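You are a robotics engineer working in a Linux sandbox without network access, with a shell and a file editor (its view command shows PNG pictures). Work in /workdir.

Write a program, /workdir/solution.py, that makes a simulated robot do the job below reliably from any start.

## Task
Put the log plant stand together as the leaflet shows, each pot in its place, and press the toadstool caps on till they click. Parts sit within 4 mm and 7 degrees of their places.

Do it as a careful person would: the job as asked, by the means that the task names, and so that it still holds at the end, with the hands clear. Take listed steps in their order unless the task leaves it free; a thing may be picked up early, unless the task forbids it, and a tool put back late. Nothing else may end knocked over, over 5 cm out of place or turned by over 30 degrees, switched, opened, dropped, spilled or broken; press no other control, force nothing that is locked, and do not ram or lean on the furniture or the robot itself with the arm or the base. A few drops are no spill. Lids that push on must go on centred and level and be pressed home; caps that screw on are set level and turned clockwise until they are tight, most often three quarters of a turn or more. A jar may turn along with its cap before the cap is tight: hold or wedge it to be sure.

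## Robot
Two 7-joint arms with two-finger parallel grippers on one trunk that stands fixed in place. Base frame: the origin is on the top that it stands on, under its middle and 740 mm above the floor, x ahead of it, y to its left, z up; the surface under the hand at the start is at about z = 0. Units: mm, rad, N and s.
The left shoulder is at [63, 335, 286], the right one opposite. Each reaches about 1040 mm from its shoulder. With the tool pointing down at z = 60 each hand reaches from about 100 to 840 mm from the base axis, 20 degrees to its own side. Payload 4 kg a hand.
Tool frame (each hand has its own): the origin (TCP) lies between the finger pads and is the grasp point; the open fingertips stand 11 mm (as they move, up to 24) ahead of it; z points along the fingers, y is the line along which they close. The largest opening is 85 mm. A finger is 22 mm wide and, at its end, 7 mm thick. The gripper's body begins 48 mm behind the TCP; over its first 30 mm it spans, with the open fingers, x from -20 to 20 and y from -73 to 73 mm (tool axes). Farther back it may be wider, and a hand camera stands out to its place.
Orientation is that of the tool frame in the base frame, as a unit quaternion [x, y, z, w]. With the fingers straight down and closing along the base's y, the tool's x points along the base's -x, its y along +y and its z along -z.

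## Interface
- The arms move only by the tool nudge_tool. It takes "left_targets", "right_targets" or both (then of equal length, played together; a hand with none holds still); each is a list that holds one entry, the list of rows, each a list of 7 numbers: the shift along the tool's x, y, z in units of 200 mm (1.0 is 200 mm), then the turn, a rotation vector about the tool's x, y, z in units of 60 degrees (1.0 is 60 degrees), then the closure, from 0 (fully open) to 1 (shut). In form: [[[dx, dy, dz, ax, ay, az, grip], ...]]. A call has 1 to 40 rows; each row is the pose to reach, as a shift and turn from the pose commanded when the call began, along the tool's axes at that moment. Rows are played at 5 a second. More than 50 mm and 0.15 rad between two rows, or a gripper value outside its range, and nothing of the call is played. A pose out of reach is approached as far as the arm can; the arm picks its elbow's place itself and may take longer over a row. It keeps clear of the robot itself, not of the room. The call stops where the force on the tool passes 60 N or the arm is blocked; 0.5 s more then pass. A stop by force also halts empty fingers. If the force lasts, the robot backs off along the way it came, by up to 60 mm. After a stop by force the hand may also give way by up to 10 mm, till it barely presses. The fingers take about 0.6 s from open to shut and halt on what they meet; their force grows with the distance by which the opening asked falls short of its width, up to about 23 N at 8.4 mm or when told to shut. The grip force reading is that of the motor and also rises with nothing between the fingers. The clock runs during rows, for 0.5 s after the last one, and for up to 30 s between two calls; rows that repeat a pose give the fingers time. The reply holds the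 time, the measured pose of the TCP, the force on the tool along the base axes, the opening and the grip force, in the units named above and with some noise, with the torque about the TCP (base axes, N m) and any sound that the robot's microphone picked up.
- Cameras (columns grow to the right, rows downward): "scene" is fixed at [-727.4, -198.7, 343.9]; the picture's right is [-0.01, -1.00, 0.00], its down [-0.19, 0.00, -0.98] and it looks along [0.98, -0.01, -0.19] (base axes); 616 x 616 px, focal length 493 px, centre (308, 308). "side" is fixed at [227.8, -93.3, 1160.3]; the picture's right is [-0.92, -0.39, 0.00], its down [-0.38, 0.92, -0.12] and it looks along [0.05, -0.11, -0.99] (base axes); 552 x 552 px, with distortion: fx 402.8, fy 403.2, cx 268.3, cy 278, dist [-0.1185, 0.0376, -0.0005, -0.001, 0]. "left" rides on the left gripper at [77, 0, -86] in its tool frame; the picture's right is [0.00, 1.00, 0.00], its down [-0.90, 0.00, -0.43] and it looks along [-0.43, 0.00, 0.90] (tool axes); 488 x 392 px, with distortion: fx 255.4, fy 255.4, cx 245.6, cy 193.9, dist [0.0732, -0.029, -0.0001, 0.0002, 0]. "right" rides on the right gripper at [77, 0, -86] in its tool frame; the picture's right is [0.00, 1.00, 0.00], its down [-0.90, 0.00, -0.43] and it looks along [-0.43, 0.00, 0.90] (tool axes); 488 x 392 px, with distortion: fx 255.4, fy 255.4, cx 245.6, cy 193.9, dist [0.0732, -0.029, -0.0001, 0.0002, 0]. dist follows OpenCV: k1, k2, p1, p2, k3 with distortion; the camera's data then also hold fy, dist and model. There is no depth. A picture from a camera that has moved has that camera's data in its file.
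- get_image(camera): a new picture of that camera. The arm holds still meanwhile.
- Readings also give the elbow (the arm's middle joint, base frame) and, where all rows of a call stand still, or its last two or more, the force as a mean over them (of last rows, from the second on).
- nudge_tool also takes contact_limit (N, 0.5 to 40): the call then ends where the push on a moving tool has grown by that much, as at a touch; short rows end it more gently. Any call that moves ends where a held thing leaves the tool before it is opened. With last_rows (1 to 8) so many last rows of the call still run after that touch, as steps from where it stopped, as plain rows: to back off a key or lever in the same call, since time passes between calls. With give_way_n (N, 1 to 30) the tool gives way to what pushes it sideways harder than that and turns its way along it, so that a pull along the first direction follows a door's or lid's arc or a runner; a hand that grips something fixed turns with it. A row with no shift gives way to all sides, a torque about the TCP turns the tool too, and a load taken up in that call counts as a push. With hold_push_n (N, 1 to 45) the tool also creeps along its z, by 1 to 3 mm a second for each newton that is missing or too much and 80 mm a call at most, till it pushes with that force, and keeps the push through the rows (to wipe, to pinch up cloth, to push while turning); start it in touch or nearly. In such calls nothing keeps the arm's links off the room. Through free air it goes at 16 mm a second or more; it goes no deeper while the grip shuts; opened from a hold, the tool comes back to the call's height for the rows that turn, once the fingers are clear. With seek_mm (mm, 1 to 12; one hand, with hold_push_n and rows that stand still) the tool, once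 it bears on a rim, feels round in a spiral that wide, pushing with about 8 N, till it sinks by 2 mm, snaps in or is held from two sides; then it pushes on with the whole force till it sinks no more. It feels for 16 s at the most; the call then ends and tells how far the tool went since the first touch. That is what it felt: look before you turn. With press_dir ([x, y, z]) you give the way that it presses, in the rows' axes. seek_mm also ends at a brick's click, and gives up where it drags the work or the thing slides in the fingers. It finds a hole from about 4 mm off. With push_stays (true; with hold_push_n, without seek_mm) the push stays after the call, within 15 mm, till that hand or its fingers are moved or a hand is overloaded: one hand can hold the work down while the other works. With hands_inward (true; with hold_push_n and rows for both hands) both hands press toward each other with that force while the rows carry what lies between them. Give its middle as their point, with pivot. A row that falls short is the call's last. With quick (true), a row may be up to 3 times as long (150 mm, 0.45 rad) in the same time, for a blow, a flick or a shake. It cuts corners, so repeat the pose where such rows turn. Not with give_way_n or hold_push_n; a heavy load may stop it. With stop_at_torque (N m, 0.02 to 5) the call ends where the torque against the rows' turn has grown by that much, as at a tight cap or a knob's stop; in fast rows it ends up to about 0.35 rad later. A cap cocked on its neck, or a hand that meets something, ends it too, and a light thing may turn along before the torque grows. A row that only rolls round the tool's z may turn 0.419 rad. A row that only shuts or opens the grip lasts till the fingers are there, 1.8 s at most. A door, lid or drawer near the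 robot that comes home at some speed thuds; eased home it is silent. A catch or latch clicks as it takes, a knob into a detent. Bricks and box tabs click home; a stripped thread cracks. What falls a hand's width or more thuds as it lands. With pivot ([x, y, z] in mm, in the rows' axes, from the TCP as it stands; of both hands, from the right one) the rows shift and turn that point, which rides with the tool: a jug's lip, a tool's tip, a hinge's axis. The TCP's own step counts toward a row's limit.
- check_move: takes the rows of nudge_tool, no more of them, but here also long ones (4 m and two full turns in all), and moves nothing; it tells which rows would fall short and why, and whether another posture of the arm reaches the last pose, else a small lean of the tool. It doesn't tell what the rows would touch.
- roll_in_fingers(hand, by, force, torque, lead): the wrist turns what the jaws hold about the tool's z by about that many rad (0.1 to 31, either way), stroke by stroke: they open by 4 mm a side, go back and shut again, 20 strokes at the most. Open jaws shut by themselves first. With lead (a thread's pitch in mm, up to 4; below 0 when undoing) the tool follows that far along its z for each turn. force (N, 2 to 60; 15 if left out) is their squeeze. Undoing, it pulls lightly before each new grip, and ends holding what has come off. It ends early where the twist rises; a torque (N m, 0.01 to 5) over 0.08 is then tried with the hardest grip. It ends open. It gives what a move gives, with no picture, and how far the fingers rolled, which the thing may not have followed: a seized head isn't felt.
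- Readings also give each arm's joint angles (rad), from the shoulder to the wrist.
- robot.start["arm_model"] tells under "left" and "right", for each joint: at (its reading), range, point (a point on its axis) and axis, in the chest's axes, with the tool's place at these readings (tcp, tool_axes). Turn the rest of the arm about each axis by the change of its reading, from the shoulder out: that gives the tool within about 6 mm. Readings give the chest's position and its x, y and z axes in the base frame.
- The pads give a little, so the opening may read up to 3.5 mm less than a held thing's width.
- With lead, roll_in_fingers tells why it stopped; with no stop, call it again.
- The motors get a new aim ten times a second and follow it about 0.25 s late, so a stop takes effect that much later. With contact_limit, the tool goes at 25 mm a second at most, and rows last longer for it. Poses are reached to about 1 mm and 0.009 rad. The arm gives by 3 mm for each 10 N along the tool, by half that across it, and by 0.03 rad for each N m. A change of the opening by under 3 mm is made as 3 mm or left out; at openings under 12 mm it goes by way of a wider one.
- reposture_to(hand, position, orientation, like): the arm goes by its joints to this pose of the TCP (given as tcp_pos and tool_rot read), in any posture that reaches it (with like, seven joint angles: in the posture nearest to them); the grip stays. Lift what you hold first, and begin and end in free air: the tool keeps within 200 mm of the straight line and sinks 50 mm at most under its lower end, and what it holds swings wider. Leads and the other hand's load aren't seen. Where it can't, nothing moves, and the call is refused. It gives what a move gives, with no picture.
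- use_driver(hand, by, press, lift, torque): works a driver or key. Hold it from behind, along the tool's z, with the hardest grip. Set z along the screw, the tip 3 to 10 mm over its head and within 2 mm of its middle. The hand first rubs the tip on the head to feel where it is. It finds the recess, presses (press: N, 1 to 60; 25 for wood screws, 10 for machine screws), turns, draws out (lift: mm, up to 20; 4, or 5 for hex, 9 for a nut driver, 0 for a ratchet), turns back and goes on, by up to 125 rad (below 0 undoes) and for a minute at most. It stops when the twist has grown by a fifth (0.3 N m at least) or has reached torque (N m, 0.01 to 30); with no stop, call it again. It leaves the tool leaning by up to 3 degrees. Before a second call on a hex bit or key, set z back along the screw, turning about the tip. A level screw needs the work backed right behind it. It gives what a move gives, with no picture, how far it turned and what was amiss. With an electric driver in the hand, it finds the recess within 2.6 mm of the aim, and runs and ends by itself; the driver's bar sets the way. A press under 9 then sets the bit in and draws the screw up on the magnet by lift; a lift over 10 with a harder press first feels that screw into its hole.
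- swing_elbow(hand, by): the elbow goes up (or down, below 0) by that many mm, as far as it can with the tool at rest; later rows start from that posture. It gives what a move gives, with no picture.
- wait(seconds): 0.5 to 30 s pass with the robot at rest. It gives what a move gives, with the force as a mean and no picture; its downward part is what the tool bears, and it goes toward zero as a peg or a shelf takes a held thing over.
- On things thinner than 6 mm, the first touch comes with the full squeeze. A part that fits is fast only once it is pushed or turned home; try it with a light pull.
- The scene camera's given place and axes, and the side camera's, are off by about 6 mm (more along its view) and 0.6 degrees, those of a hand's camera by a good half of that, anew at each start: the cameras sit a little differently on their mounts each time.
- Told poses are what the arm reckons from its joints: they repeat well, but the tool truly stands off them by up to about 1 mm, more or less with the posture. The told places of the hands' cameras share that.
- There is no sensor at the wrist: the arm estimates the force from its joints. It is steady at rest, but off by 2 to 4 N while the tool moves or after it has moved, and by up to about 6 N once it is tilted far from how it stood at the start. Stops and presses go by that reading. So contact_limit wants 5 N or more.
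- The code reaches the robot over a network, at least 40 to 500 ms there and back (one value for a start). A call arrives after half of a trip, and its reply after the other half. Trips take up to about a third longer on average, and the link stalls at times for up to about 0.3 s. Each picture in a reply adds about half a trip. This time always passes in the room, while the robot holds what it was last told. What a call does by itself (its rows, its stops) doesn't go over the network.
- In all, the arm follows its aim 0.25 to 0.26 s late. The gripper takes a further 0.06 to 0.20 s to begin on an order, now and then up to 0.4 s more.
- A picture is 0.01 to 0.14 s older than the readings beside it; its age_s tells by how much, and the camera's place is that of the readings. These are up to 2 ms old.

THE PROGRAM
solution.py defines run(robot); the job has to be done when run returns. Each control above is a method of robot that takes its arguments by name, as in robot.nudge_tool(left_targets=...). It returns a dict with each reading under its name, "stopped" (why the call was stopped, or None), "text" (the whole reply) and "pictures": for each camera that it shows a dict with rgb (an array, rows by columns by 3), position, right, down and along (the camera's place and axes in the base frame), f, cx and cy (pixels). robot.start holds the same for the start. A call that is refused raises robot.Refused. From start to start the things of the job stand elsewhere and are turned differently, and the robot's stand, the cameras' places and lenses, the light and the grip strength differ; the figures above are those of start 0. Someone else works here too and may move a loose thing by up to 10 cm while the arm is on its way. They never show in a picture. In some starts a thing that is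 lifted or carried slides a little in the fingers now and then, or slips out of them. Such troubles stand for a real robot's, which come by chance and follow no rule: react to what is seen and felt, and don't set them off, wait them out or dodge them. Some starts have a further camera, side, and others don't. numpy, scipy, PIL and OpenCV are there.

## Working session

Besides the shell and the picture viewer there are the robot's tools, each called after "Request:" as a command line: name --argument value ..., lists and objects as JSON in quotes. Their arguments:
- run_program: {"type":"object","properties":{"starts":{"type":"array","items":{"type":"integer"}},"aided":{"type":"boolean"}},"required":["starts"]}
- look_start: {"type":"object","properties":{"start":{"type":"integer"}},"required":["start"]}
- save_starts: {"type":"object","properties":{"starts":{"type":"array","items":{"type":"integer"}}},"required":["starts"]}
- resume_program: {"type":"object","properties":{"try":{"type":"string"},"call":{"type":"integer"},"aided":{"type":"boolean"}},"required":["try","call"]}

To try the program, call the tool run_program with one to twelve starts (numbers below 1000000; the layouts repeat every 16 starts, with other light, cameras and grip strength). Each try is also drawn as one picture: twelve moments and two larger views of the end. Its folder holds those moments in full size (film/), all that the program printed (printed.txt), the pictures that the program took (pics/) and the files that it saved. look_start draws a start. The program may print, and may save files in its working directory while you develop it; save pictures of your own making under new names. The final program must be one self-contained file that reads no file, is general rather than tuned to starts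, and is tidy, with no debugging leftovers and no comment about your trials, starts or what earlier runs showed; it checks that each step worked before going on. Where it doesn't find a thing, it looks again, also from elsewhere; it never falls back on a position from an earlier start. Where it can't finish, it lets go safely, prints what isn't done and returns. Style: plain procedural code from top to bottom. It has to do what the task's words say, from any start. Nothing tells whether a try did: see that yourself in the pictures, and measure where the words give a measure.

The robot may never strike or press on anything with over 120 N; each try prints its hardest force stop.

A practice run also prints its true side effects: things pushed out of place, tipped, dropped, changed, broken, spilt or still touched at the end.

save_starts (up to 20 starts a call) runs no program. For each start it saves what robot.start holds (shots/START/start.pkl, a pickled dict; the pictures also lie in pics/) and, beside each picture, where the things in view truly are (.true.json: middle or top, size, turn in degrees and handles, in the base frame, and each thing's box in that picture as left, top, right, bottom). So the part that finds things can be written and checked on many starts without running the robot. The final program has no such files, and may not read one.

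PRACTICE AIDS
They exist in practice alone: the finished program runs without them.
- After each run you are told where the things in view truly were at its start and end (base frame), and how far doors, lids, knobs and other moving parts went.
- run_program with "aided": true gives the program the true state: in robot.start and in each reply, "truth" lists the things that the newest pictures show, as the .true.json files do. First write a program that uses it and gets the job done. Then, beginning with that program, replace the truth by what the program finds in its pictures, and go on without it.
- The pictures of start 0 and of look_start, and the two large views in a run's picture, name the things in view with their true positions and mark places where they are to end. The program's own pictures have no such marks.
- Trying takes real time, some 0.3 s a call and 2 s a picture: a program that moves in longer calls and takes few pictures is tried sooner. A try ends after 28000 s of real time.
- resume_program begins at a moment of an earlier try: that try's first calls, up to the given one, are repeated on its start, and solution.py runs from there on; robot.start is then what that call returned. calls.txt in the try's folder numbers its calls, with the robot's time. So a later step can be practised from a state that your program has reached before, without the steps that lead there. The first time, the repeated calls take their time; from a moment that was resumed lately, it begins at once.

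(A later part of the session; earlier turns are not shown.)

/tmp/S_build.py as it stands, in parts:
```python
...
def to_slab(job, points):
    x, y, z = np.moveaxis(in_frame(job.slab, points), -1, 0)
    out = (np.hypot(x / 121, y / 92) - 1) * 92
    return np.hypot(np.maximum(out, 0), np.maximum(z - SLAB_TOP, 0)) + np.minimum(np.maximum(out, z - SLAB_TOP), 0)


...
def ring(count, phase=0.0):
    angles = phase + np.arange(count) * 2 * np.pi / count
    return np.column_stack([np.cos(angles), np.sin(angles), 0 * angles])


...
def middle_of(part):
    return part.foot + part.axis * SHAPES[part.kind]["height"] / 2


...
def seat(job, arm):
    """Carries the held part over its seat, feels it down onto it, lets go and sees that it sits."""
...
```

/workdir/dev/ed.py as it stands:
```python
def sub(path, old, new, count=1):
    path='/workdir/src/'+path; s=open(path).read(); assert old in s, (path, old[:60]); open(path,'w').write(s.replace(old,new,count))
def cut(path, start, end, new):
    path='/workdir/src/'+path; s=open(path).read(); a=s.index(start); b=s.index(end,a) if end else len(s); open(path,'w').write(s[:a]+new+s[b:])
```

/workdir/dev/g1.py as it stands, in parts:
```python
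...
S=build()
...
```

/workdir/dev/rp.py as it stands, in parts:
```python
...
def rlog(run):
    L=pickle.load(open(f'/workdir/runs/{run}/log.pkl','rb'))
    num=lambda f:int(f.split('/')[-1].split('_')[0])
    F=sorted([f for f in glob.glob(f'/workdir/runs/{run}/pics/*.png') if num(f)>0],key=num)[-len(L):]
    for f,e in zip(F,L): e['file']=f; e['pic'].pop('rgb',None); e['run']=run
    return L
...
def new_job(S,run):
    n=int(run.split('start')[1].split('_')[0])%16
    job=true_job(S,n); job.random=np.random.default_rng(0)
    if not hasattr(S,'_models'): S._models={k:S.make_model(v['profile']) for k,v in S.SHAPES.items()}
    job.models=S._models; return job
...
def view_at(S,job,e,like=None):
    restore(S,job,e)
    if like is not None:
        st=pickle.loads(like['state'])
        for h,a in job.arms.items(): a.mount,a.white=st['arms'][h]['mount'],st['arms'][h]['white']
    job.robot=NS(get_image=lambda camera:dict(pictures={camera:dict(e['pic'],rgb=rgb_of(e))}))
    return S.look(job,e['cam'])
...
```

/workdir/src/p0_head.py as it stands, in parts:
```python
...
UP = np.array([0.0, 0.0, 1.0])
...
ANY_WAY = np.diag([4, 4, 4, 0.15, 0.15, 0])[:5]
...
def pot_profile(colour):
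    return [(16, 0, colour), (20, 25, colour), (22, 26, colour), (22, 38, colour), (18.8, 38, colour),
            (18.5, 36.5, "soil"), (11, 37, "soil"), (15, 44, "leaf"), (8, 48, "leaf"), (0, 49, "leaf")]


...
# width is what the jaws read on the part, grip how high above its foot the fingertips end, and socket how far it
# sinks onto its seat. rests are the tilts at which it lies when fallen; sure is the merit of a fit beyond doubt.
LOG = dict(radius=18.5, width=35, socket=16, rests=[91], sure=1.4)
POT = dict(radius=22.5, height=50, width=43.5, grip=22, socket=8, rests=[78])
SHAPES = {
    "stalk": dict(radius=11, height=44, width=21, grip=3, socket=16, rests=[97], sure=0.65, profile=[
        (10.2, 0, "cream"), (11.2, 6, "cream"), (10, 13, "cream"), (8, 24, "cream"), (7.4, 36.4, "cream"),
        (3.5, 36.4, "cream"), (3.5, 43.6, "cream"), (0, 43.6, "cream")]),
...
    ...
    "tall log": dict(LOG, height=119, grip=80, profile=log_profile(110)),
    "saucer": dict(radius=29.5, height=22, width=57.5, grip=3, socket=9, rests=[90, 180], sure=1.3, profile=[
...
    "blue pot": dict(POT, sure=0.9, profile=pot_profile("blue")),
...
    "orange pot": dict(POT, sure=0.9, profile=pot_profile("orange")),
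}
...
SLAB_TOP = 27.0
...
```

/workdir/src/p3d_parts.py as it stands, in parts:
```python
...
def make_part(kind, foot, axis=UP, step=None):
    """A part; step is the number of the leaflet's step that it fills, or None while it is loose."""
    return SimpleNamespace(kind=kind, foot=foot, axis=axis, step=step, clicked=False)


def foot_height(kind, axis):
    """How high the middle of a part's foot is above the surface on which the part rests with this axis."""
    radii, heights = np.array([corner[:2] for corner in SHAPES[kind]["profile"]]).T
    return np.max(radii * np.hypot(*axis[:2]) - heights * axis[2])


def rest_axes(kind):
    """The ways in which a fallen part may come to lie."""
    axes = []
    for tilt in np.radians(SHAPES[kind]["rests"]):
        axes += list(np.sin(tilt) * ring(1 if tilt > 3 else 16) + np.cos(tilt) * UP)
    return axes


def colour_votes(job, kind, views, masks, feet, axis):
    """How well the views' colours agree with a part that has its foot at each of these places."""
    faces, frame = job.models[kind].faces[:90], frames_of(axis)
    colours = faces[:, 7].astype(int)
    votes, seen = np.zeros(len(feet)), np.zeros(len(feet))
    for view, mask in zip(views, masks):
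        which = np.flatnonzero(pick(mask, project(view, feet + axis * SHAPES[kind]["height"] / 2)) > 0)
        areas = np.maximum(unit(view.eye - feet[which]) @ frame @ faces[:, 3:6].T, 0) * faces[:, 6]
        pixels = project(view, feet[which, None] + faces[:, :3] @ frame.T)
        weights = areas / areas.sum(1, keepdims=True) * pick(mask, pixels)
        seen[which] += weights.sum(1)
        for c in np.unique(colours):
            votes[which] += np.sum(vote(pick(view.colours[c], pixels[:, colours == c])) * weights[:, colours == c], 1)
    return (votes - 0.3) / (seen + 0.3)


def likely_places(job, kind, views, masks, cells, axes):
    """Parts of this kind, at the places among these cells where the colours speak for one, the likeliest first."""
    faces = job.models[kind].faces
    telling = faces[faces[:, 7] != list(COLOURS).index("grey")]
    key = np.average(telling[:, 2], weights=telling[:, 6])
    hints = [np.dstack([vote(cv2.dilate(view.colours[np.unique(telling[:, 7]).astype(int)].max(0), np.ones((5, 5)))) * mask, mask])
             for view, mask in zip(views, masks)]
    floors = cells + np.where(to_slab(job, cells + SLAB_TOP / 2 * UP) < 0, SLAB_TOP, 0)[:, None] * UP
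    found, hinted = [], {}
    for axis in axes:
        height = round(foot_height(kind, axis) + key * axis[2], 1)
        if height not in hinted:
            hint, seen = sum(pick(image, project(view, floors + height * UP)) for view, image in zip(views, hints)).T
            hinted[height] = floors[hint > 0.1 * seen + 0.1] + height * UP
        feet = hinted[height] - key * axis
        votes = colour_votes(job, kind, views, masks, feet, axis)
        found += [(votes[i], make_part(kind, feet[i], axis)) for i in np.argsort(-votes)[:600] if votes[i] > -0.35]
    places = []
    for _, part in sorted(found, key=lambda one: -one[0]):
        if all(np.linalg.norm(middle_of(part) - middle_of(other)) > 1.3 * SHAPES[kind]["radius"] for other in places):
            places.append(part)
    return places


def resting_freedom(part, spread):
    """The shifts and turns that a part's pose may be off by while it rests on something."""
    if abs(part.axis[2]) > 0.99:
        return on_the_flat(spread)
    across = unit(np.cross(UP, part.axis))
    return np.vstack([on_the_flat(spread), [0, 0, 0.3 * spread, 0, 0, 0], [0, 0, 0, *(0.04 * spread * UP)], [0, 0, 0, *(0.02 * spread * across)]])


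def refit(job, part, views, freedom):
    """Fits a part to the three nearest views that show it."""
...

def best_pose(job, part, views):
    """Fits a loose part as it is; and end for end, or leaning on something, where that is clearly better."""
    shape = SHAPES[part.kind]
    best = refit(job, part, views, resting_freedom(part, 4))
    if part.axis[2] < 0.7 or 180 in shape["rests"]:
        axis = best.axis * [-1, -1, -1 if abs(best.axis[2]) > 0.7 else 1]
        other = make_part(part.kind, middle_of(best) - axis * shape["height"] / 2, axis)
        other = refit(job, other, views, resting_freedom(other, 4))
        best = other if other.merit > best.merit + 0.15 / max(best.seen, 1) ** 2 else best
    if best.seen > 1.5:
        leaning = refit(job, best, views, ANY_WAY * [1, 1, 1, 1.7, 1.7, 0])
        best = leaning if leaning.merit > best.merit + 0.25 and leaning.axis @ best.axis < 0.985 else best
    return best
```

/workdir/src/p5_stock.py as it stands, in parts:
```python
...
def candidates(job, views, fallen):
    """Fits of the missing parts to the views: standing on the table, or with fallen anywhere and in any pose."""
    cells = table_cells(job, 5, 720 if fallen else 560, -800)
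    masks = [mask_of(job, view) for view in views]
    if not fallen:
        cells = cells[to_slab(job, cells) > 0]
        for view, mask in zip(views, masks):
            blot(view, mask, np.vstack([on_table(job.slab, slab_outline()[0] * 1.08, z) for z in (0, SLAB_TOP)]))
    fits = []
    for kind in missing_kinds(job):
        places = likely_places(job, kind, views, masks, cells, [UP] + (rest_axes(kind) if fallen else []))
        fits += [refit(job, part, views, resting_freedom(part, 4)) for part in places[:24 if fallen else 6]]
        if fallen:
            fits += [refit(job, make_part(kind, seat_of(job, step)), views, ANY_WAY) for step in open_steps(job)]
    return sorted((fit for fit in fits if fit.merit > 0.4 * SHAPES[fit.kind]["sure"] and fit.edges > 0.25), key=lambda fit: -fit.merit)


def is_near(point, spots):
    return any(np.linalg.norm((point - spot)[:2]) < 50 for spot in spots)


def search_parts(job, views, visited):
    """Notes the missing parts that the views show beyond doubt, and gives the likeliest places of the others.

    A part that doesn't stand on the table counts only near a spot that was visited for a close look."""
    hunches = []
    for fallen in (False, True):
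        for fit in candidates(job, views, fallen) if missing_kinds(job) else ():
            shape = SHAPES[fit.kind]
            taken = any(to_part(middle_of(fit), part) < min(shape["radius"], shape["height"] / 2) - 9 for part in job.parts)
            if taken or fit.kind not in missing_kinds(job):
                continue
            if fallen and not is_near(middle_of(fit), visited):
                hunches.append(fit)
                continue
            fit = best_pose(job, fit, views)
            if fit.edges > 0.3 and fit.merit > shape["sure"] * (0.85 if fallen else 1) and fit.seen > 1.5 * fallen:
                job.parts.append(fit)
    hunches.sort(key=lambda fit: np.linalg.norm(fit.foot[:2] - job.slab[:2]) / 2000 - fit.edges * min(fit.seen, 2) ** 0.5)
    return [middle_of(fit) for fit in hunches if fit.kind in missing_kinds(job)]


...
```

View /workdir/view/v.png

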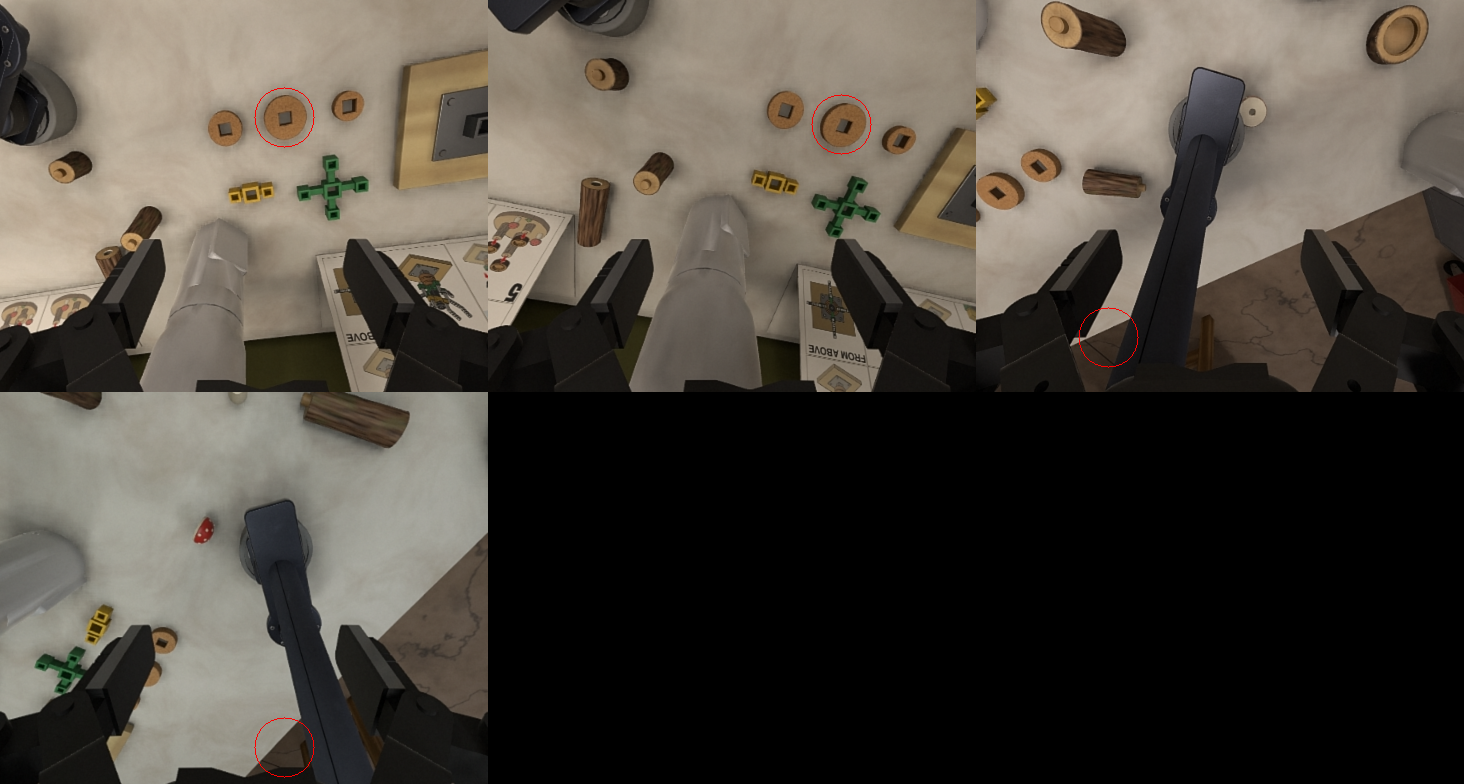

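```bash
cd /workdir/dev; python - <<'EOF'
from ed import *
sub('p0_head.py','''# sinks onto its seat. rests are the tilts at which it lies when fallen; sure is the merit of a fit beyond doubt.
LOG = dict(radius=18.5, width=35, socket=16, rests=[91], sure=1.4)
POT = dict(radius=22.5, height=50, width=43.5, grip=22, socket=8, rests=[80])''','''# sinks onto its seat. rests gives the tilts at which it can rest, each with the merit of a fit beyond doubt.
LOG = dict(radius=18.5, width=35, socket=16, rests={0: 1.4, 91: 1.25})
POT = dict(radius=22.5, height=50, width=43.5, grip=22, socket=8, rests={0: 0.9, 78: 0.8})''')
sub('p0_head.py','rests=[97], sure=0.65','rests={0: 0.65, 97: 0.7}')
sub('p0_head.py','rests=[90, 180], sure=1.2','rests={0: 1.2, 90: 1.2, 180: 1}')
sub('p0_head.py','rests=[90, 180], sure=1.3','rests={0: 1.3, 90: 1.3, 180: 1.8}')
sub('p0_head.py','dict(POT, sure=0.9, profile=pot_profile("blue"))','dict(POT, profile=pot_profile("blue"))')
sub('p0_head.py','dict(POT, sure=0.6, profile','dict(POT, rests={0: 0.6, 78: 0.55}, profile')
sub('p0_head.py','dict(POT, sure=0.9, profile=pot_profile("orange"))','dict(POT, profile=pot_profile("orange"))')
cut('p3d_parts.py','def rest_axes(','def colour_votes(','''def rest_axes(kind, yaw=0.0):
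    """The ways in which a part may come to rest."""
    tilts = np.radians(list(SHAPES[kind]["rests"]))
    return np.vstack([np.sin(tilt) * ring(16 if np.sin(tilt) > 0.1 else 1, yaw) + np.cos(tilt) * UP for tilt in tilts])


def sureness(fit):
    """A fit's merit as a share of what puts it beyond doubt."""
    rests = SHAPES[fit.kind]["rests"]
    return fit.merit / rests[min(rests, key=lambda tilt: abs(np.cos(np.radians(tilt)) - fit.axis[2]))]


def floor_at(job, points):
    """The points on the table, or on the slab, that lie under these."""
    under = points * [1, 1, 0]
    return under + SLAB_TOP * (to_slab(job, under + UP) < 0)[..., None] * UP


''')
sub('p3d_parts.py','''    floors = cells + np.where(to_slab(job, cells + SLAB_TOP / 2 * UP) < 0, SLAB_TOP, 0)[:, None] * UP
''','''    floors = floor_at(job, cells)
''')
cut('p3d_parts.py','def best_pose(',None,'''def best_pose(job, part, views):
    """Fits a loose part as it is, and takes another way of resting, or leaning, where that is clearly better."""
    first = best = refit(job, part, views, resting_freedom(part, 4))
    height, floor = SHAPES[part.kind]["height"], floor_at(job, middle_of(first))
    for axis in rest_axes(part.kind, np.arctan2(first.axis[1], first.axis[0])):
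        if first.edges < 0.55 or abs(axis @ first.axis) > 0.9:
            other = make_part(part.kind, floor + foot_height(part.kind, axis) * UP - axis * [1, 1, 0] * height / 2, axis)
            other = refit(job, other, views, resting_freedom(other, 7))
            best = other if other.merit > max(best.merit, first.merit + 0.1) else best
    if best.seen > 1.5:
        leaning = refit(job, best, views, ANY_WAY * [1, 1, 1, 2, 2, 0])
        best = leaning if leaning.merit > best.merit + 0.2 and leaning.axis @ best.axis < 0.985 else best
    return best
''')
sub('p5_stock.py','720 if fallen else 560, -800)','720 if fallen else 540, -780)')
sub('p5_stock.py','[UP] + (rest_axes(kind) if fallen else []))','rest_axes(kind) if fallen else [UP])')
sub('p5_stock.py','fit.merit > 0.4 * SHAPES[fit.kind]["sure"] and fit.edges > 0.25','sureness(fit) > 0.4 and fit.edges > 0.25')
sub('p5_stock.py','''            if fallen and not is_near(middle_of(fit), visited):
                hunches.append(fit)
                continue
            fit = best_pose(job, fit, views)
            if fit.edges > 0.3 and fit.merit > shape["sure"] * (0.85 if fallen else 1) and fit.seen > 1.5 * fallen:
                job.parts.append(fit)
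''','''            close = is_near(middle_of(fit), visited)
            fit = best_pose(job, fit, views) if close or not fallen else fit
            if sureness(fit) > 1 and fit.edges > 0.3 and (fit.seen > 1.5 and close or fit.axis[2] == 1 and not fallen):
                job.parts.append(fit)
            elif not close:
                hunches.append(fit)
''')
EOF
cat > g9.py <<'EOF'
"""best_pose on standing parts: surveys and hover views"""
from g1 import *
runs=['011_start%d'%n for n in range(2,12)]
for run in runs[int(sys.argv[1])::2]:
    L=rlog(run); job=new_job(S,run); print('==',run)
    for i,e in enumerate(L):
        if e['tag']!='fetch': continue
        v=view_at(S,job,e); arm=job.arms[e['cam']]
        if arm.held is not None: continue
        p=min([p for p in job.parts if p.step is None],key=lambda p:np.linalg.norm((S.middle_of(p)-arm.position)[:2]))
        f=S.refit(job,p,[v],S.resting_freedom(p,4)); b=S.best_pose(job,p,[v]); s=''
        if p.kind=='saucer':
            o=S.make_part('saucer',f.foot+22*S.UP,-S.UP); o=S.refit(job,o,[v],S.resting_freedom(o,4)); s='flip e%.2f c%.2f m%.2f'%(o.edges,o.colours,o.merit)
        if b.axis@p.axis<0.9 or s or f.edges<0.55: print(i,p.kind,'z%.0f'%arm.position[2],'e%.2f c%.2f m%.2f s%.1f'%(f.edges,f.colours,f.merit,f.seen),s,'CHANGED %.2f'%b.merit if b.axis@p.axis<0.9 else '')
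EOF
(python g9.py 0 > /tmp/a.txt &  python g9.py 1 > /tmp/b.txt; wait); cat /tmp/a.txt /tmp/b.txt
```

```text
== 011_start2
49 stalk z117 e0.53 c0.82 m1.35 s1.0  
100 saucer z115 e1.18 c0.89 m2.07 s1.0 flip e1.17 c0.83 m1.99 
101 saucer z58 e1.18 c0.81 m1.99 s1.0 flip e1.17 c0.79 m1.96 
102 saucer z25 e1.12 c0.70 m1.83 s1.0 flip e1.19 c0.66 m1.85 
108 saucer z113 e1.09 c0.79 m1.88 s1.0 flip e1.04 c0.73 m1.77 
109 saucer z57 e1.10 c0.76 m1.86 s1.0 flip e1.13 c0.68 m1.80 
110 saucer z22 e1.12 c0.67 m1.79 s1.0 flip e1.19 c0.57 m1.76 
116 saucer z115 e1.13 c0.93 m2.06 s1.0 flip e1.15 c0.86 m2.01 
117 saucer z58 e1.07 c0.93 m2.00 s1.0 flip e1.07 c0.85 m1.92 
118 saucer z25 e1.02 c0.90 m1.91 s1.0 flip e1.00 c0.84 m1.84 
== 011_start4
82 saucer z113 e1.00 c0.83 m1.83 s1.0 flip e0.94 c0.76 m1.70 
83 saucer z58 e0.98 c0.81 m1.78 s1.0 flip e0.89 c0.68 m1.57 
84 saucer z22 e1.00 c0.68 m1.68 s1.0 flip e0.99 c0.49 m1.48 
90 saucer z114 e1.19 c0.93 m2.11 s1.0 flip e1.17 c0.86 m2.02 
91 saucer z58 e1.15 c0.86 m2.01 s1.0 flip e1.18 c0.76 m1.94 
92 saucer z23 e1.13 c0.84 m1.97 s1.0 flip e1.16 c0.74 m1.90 
98 saucer z113 e1.14 c0.85 m1.99 s1.0 flip e1.13 c0.75 m1.88 
99 saucer z58 e1.05 c0.80 m1.85 s1.0 flip e1.16 c0.70 m1.86 
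100 saucer z23 e0.94 c0.69 m1.63 s1.0 flip e1.00 c0.58 m1.58 
115 white pot z86 e0.00 c-0.51 m-0.51 s1.0  
== 011_start6
107 saucer z115 e1.08 c0.81 m1.90 s1.0 flip e1.14 c0.75 m1.89 
108 saucer z58 e1.15 c0.78 m1.93 s1.0 flip e1.24 c0.70 m1.94 
109 saucer z25 e1.09 c0.67 m1.77 s1.0 flip e1.17 c0.60 m1.77 
141 saucer z115 e1.11 c0.79 m1.90 s1.0 flip e1.16 c0.76 m1.92 
142 saucer z57 e1.12 c0.78 m1.90 s1.0 flip e1.26 c0.69 m1.95 
143 saucer z25 e1.08 c0.74 m1.83 s1.0 flip e1.18 c0.71 m1.89 
149 saucer z115 e1.06 c0.88 m1.94 s1.0 flip e1.08 c0.73 m1.81 
150 saucer z57 e0.99 c0.79 m1.77 s1.0 flip e1.02 c0.64 m1.66 
151 saucer z25 e0.91 c0.77 m1.68 s1.0 flip e0.95 c0.62 m1.58 
157 saucer z112 e1.08 c0.90 m1.98 s1.0 flip e1.13 c0.84 m1.97 
158 saucer z58 e1.02 c0.82 m1.85 s1.0 flip e1.11 c0.78 m1.89 
159 saucer z23 e0.92 c0.75 m1.67 s1.0 flip e1.04 c0.71 m1.75 
== 011_start8
23 stalk z117 e0.49 c0.83 m1.31 s1.0  
202 short log z38 e0.20 c-0.96 m-0.76 s0.7  
238 saucer z114 e1.16 c0.86 m2.02 s1.0 flip e1.21 c0.79 m2.00 
239 saucer z58 e1.11 c0.79 m1.90 s1.0 flip e1.18 c0.72 m1.90 
240 saucer z25 e1.03 c0.73 m1.76 s1.0 flip e1.14 c0.66 m1.80 
246 saucer z113 e1.05 c0.84 m1.89 s1.0 flip e1.02 c0.81 m1.83 
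247 saucer z58 e1.10 c0.78 m1.88 s1.0 flip e1.05 c0.74 m1.79 
248 saucer z23 e1.05 c0.71 m1.76 s1.0 flip e1.06 c0.64 m1.70 
254 saucer z112 e1.04 c0.86 m1.90 s1.0 flip e1.04 c0.78 m1.81 
255 saucer z58 e1.04 c0.85 m1.89 s1.0 flip e1.00 c0.79 m1.79 
256 saucer z23 e0.98 c0.70 m1.68 s1.0 flip e0.95 c0.64 m1.58 
== 011_start10
115 saucer z115 e1.14 c0.83 m1.98 s1.0 flip e1.11 c0.75 m1.86 
116 saucer z58 e1.03 c0.83 m1.86 s1.0 flip e1.02 c0.73 m1.76 
117 saucer z24 e0.91 c0.70 m1.61 s1.0 flip e0.93 c0.55 m1.48 
123 saucer z112 e1.03 c0.82 m1.85 s1.0 flip e1.04 c0.77 m1.82 
124 saucer z58 e1.02 c0.76 m1.78 s1.0 flip e1.02 c0.72 m1.75 
125 saucer z23 e1.00 c0.68 m1.67 s1.0 flip e1.00 c0.60 m1.59 
131 saucer z113 e1.14 c0.83 m1.97 s1.0 flip e1.11 c0.71 m1.83 
132 saucer z58 e1.10 c0.67 m1.76 s1.0 flip e1.15 c0.52 m1.67 
133 saucer z23 e1.03 c0.57 m1.60 s1.0 flip e1.06 c0.40 m1.47 
146 saucer z113 e1.05 c0.86 m1.91 s1.0 flip e1.10 c0.78 m1.88 
147 saucer z58 e1.00 c0.76 m1.76 s1.0 flip e1.12 c0.70 m1.82 
148 saucer z23 e0.93 c0.69 m1.62 s1.0 flip e1.09 c0.62 m1.72 
== 011_start3
24 stalk z80 e0.53 c0.64 m1.17 s1.0  
31 stalk z119 e0.47 c0.67 m1.14 s1.0  
32 stalk z80 e0.53 c0.50 m1.03 s1.0  
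81 saucer z113 e1.04 c0.77 m1.81 s1.0 flip e1.01 c0.74 m1.75 
82 saucer z58 e1.00 c0.73 m1.73 s1.0 flip e0.97 c0.69 m1.66 
83 saucer z23 e0.89 c0.53 m1.42 s1.0 flip e0.89 c0.46 m1.35 
89 saucer z114 e1.01 c0.78 m1.78 s1.0 flip e1.04 c0.69 m1.73 
90 saucer z58 e0.94 c0.66 m1.59 s1.0 flip e0.99 c0.51 m1.50 
91 saucer z22 e0.83 c0.55 m1.39 s1.0 flip e0.86 c0.42 m1.27 
97 saucer z114 e0.94 c0.83 m1.76 s1.0 flip e0.98 c0.73 m1.71 
98 saucer z58 e0.86 c0.77 m1.63 s1.0 flip e0.95 c0.69 m1.65 
99 saucer z25 e0.76 c0.65 m1.42 s1.0 flip e0.86 c0.57 m1.44 
== 011_start5
86 saucer z116 e1.10 c0.87 m1.97 s1.0 flip e1.06 c0.71 m1.76 
87 saucer z58 e1.02 c0.66 m1.67 s1.0 flip e1.03 c0.48 m1.51 
88 saucer z25 e0.93 c0.28 m1.20 s1.0 flip e1.00 c0.14 m1.14 
94 saucer z113 e0.99 c0.87 m1.87 s1.0 flip e1.03 c0.79 m1.81 
95 saucer z58 e0.02 c-1.00 m-0.98 s1.0 flip e0.00 c-0.97 m-0.96 
106 saucer z112 e1.01 c0.76 m1.78 s1.0 flip e0.97 c0.71 m1.67 
107 saucer z57 e1.00 c0.75 m1.75 s1.0 flip e1.02 c0.66 m1.69 
108 saucer z23 e0.94 c0.64 m1.58 s1.0 flip e1.04 c0.55 m1.60 
114 saucer z115 e1.12 c0.85 m1.97 s1.0 flip e1.18 c0.76 m1.94 
115 saucer z57 e1.13 c0.78 m1.91 s1.0 flip e1.18 c0.72 m1.90 
116 saucer z25 e1.15 c0.77 m1.92 s1.0 flip e1.20 c0.69 m1.90 
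== 011_start7
43 stalk z80 e0.53 c0.48 m1.01 s1.0  
60 stalk z119 e0.49 c0.86 m1.35 s1.0  
143 saucer z115 e1.18 c0.83 m2.01 s1.0 flip e1.21 c0.74 m1.94 
144 saucer z58 e1.13 c0.77 m1.90 s1.0 flip e1.14 c0.68 m1.82 
145 saucer z25 e1.01 c0.71 m1.73 s1.0 flip e1.08 c0.65 m1.72 
151 saucer z113 e0.99 c0.88 m1.87 s1.0 flip e1.01 c0.81 m1.81 
152 saucer z58 e0.90 c0.81 m1.71 s1.0 flip e0.91 c0.74 m1.64 
153 saucer z22 e0.93 c0.69 m1.63 s1.0 flip e0.92 c0.52 m1.43 
159 saucer z116 e1.06 c0.93 m1.99 s1.0 flip e1.09 c0.83 m1.91 
160 saucer z58 e0.98 c0.89 m1.87 s1.0 flip e1.04 c0.73 m1.77 
161 saucer z26 e0.93 c0.81 m1.75 s1.0 flip e0.92 c0.63 m1.55 
== 011_start9
21 stalk z117 e0.42 c0.67 m1.09 s1.0  
22 stalk z79 e0.42 c0.52 m0.93 s1.0  
29 stalk z117 e0.46 c0.52 m0.98 s1.0  
47 cap z56 e-0.01 c-0.63 m-0.64 s1.0  CHANGED 0.00
251 saucer z112 e1.13 c0.89 m2.02 s1.0 flip e1.18 c0.83 m2.01 
252 saucer z57 e1.07 c0.80 m1.88 s1.0 flip e1.17 c0.73 m1.90 
253 saucer z22 e1.08 c0.68 m1.76 s1.0 flip e1.15 c0.62 m1.76 
259 saucer z112 e1.12 c0.88 m2.01 s1.0 flip e1.18 c0.80 m1.99 
260 saucer z58 e1.09 c0.78 m1.87 s1.0 flip e1.20 c0.66 m1.86 
261 saucer z22 e1.04 c0.58 m1.62 s1.0 flip e1.17 c0.48 m1.65 
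267 saucer z115 e1.10 c0.93 m2.04 s1.0 flip e1.19 c0.84 m2.03 
268 saucer z58 e1.05 c0.89 m1.95 s1.0 flip e1.12 c0.83 m1.95 
269 saucer z25 e1.00 c0.83 m1.83 s1.0 flip e1.09 c0.80 m1.89 
== 011_start11
23 stalk z116 e0.51 c0.83 m1.33 s1.0  
24 stalk z80 e0.53 c0.78 m1.31 s1.0  
318 saucer z113 e1.10 c0.81 m1.91 s1.0 flip e1.12 c0.73 m1.85 
319 saucer z58 e1.05 c0.66 m1.72 s1.0 flip e1.09 c0.57 m1.66 
320 saucer z22 e1.04 c0.50 m1.54 s1.0 flip e1.05 c0.43 m1.47 
326 saucer z113 e1.08 c0.82 m1.89 s1.0 flip e1.11 c0.73 m1.84 
327 saucer z59 e1.06 c0.69 m1.75 s1.0 flip e1.13 c0.55 m1.68 
328 saucer z23 e0.99 c0.66 m1.66 s1.0 flip e1.03 c0.53 m1.55 
334 saucer z112 e1.06 c0.78 m1.83 s1.0 flip e1.04 c0.70 m1.74 
335 saucer z58 e1.09 c0.71 m1.80 s1.0 flip e1.01 c0.67 m1.68 
336 saucer z22 e1.01 c0.70 m1.71 s1.0 flip e0.97 c0.61 m1.59 Traceback (most recent call last):
  File "<stdin>", line 2, in <module>
  File "/workdir/dev/ed.py", line 2, in sub
    path='/workdir/src/'+path; s=open(path).read(); assert old in s, (path, old[:60]); open(path,'w').write(s.replace(old,new,count))
                                                           ^^^^^^^^
AssertionError: ('/workdir/src/p0_head.py', '# sinks onto its seat. rests are the tilts at which it lies ')
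```

```bash
cd /workdir/dev; python - <<'EOF'
from ed import *
cut('p0_head.py','# sinks onto its seat.','SHAPES = {','''# sinks onto its seat. rests gives the tilts at which it can rest, each with the merit of a fit beyond doubt.
LOG = dict(radius=18.5, width=35, socket=16, rests={0: 1.4, 91: 1.25})
POT = dict(radius=22.5, height=50, width=43.5, grip=22, socket=8, rests={0: 0.9, 78: 0.8})
''')
EOF
sed -n 36,62p ../src/p0_head.py; sed -n 36,48p ../src_v2/p0_head.py
```

```text
            (18.5, 36.5, "soil"), (11, 37, "soil"), (15, 44, "leaf"), (8, 48, "leaf"), (0, 49, "leaf")]


# The kit. A profile runs from the middle of a part's foot to its top: radius, height and colour up to there.
# width is what the jaws read on the part, grip how high above its foot the fingertips end, and socket how far it
# sinks onto its seat. rests gives the tilts at which it can rest, each with the merit of a fit beyond doubt.
LOG = dict(radius=18.5, width=35, socket=16, rests={0: 1.4, 91: 1.25})
POT = dict(radius=22.5, height=50, width=43.5, grip=22, socket=8, rests={0: 0.9, 78: 0.8})
SHAPES = {
    "stalk": dict(radius=11, height=44, width=21, grip=3, socket=16, rests=[97], sure=0.65, profile=[
        (10.2, 0, "cream"), (11.2, 6, "cream"), (10, 13, "cream"), (8, 24, "cream"), (7.4, 36.4, "cream"),
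        (3.5, 36.4, "cream"), (3.5, 43.6, "cream"), (0, 43.6, "cream")]),
    "cap": dict(radius=19.5, height=20, width=38, grip=1, socket=8, rests=[90, 180], sure=1.2, profile=[
        (3.8, 0, "grey"), (17, 0, "cream"), (19.6, 2.5, "cream"), (19.8, 3.7, "red"), (19, 7.5, "red"), (17, 12, "red"),
        (13.4, 16.3, "red"), (8.6, 19, "red"), (0, 20, "red")]),
    "short log": dict(LOG, height=49, grip=14, profile=log_profile(40)),
    "medium log": dict(LOG, height=84, grip=45, profile=log_profile(75)),
    "tall log": dict(LOG, height=119, grip=80, profile=log_profile(110)),
    "saucer": dict(radius=29.5, height=22, width=57.5, grip=3, socket=9, rests=[90, 180], sure=1.3, profile=[
        (6.5, 0, "grey"), (29, 0, "tan"), (28.7, 22.4, "bark"), (20, 22.4, "tan"), (18.5, 14, "tan"), (0, 14, "tan")]),
    "blue pot": dict(POT, sure=0.9, profile=pot_profile("blue")),
    "white pot": dict(POT, sure=0.6, profile=pot_profile("grey")),
    "orange pot": dict(POT, sure=0.9, profile=pot_profile("orange")),
}

# The slab in its own frame: where its pale wood meets the bark (every 10 degrees), its leaf and its pegs.
SLAB_RADII = [111.6, 113.7, 111.7, 105.5, 98.9, 93.9, 90.9, 87.7, 83.9, 82.6, 84.6, 89.2, 94.1, 98.0, 102.4, 107.9,
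            (18.5, 36.5, "soil"), (11, 37, "soil"), (15, 44, "leaf"), (8, 48, "leaf"), (0, 49, "leaf")]


# The kit. A profile runs from the middle of a part's foot to its top: radius, height and colour up to there.
# width is what the jaws read on the part, grip how high above its foot the fingertips end, and socket how far it
# sinks onto its seat. rests are the tilts at which it lies when fallen; sure is the merit of a fit beyond doubt.
LOG = dict(radius=18.5, width=35, socket=16, rests=[91], sure=1.4)
POT = dict(radius=22.5, height=50, width=43.5, grip=22, socket=8, rests=[80])
SHAPES = {
    "stalk": dict(radius=11, height=44, width=21, grip=3, socket=16, rests=[97], sure=0.65, profile=[
        (10.2, 0, "cream"), (11.2, 6, "cream"), (10, 13, "cream"), (8, 24, "cream"), (7.4, 36.4, "cream"),
        (3.5, 36.4, "cream"), (3.5, 43.6, "cream"), (0, 43.6, "cream")]),
    "cap": dict(radius=19.5, height=20, width=38, grip=1, socket=8, rests=[180], sure=1.2, profile=[
```

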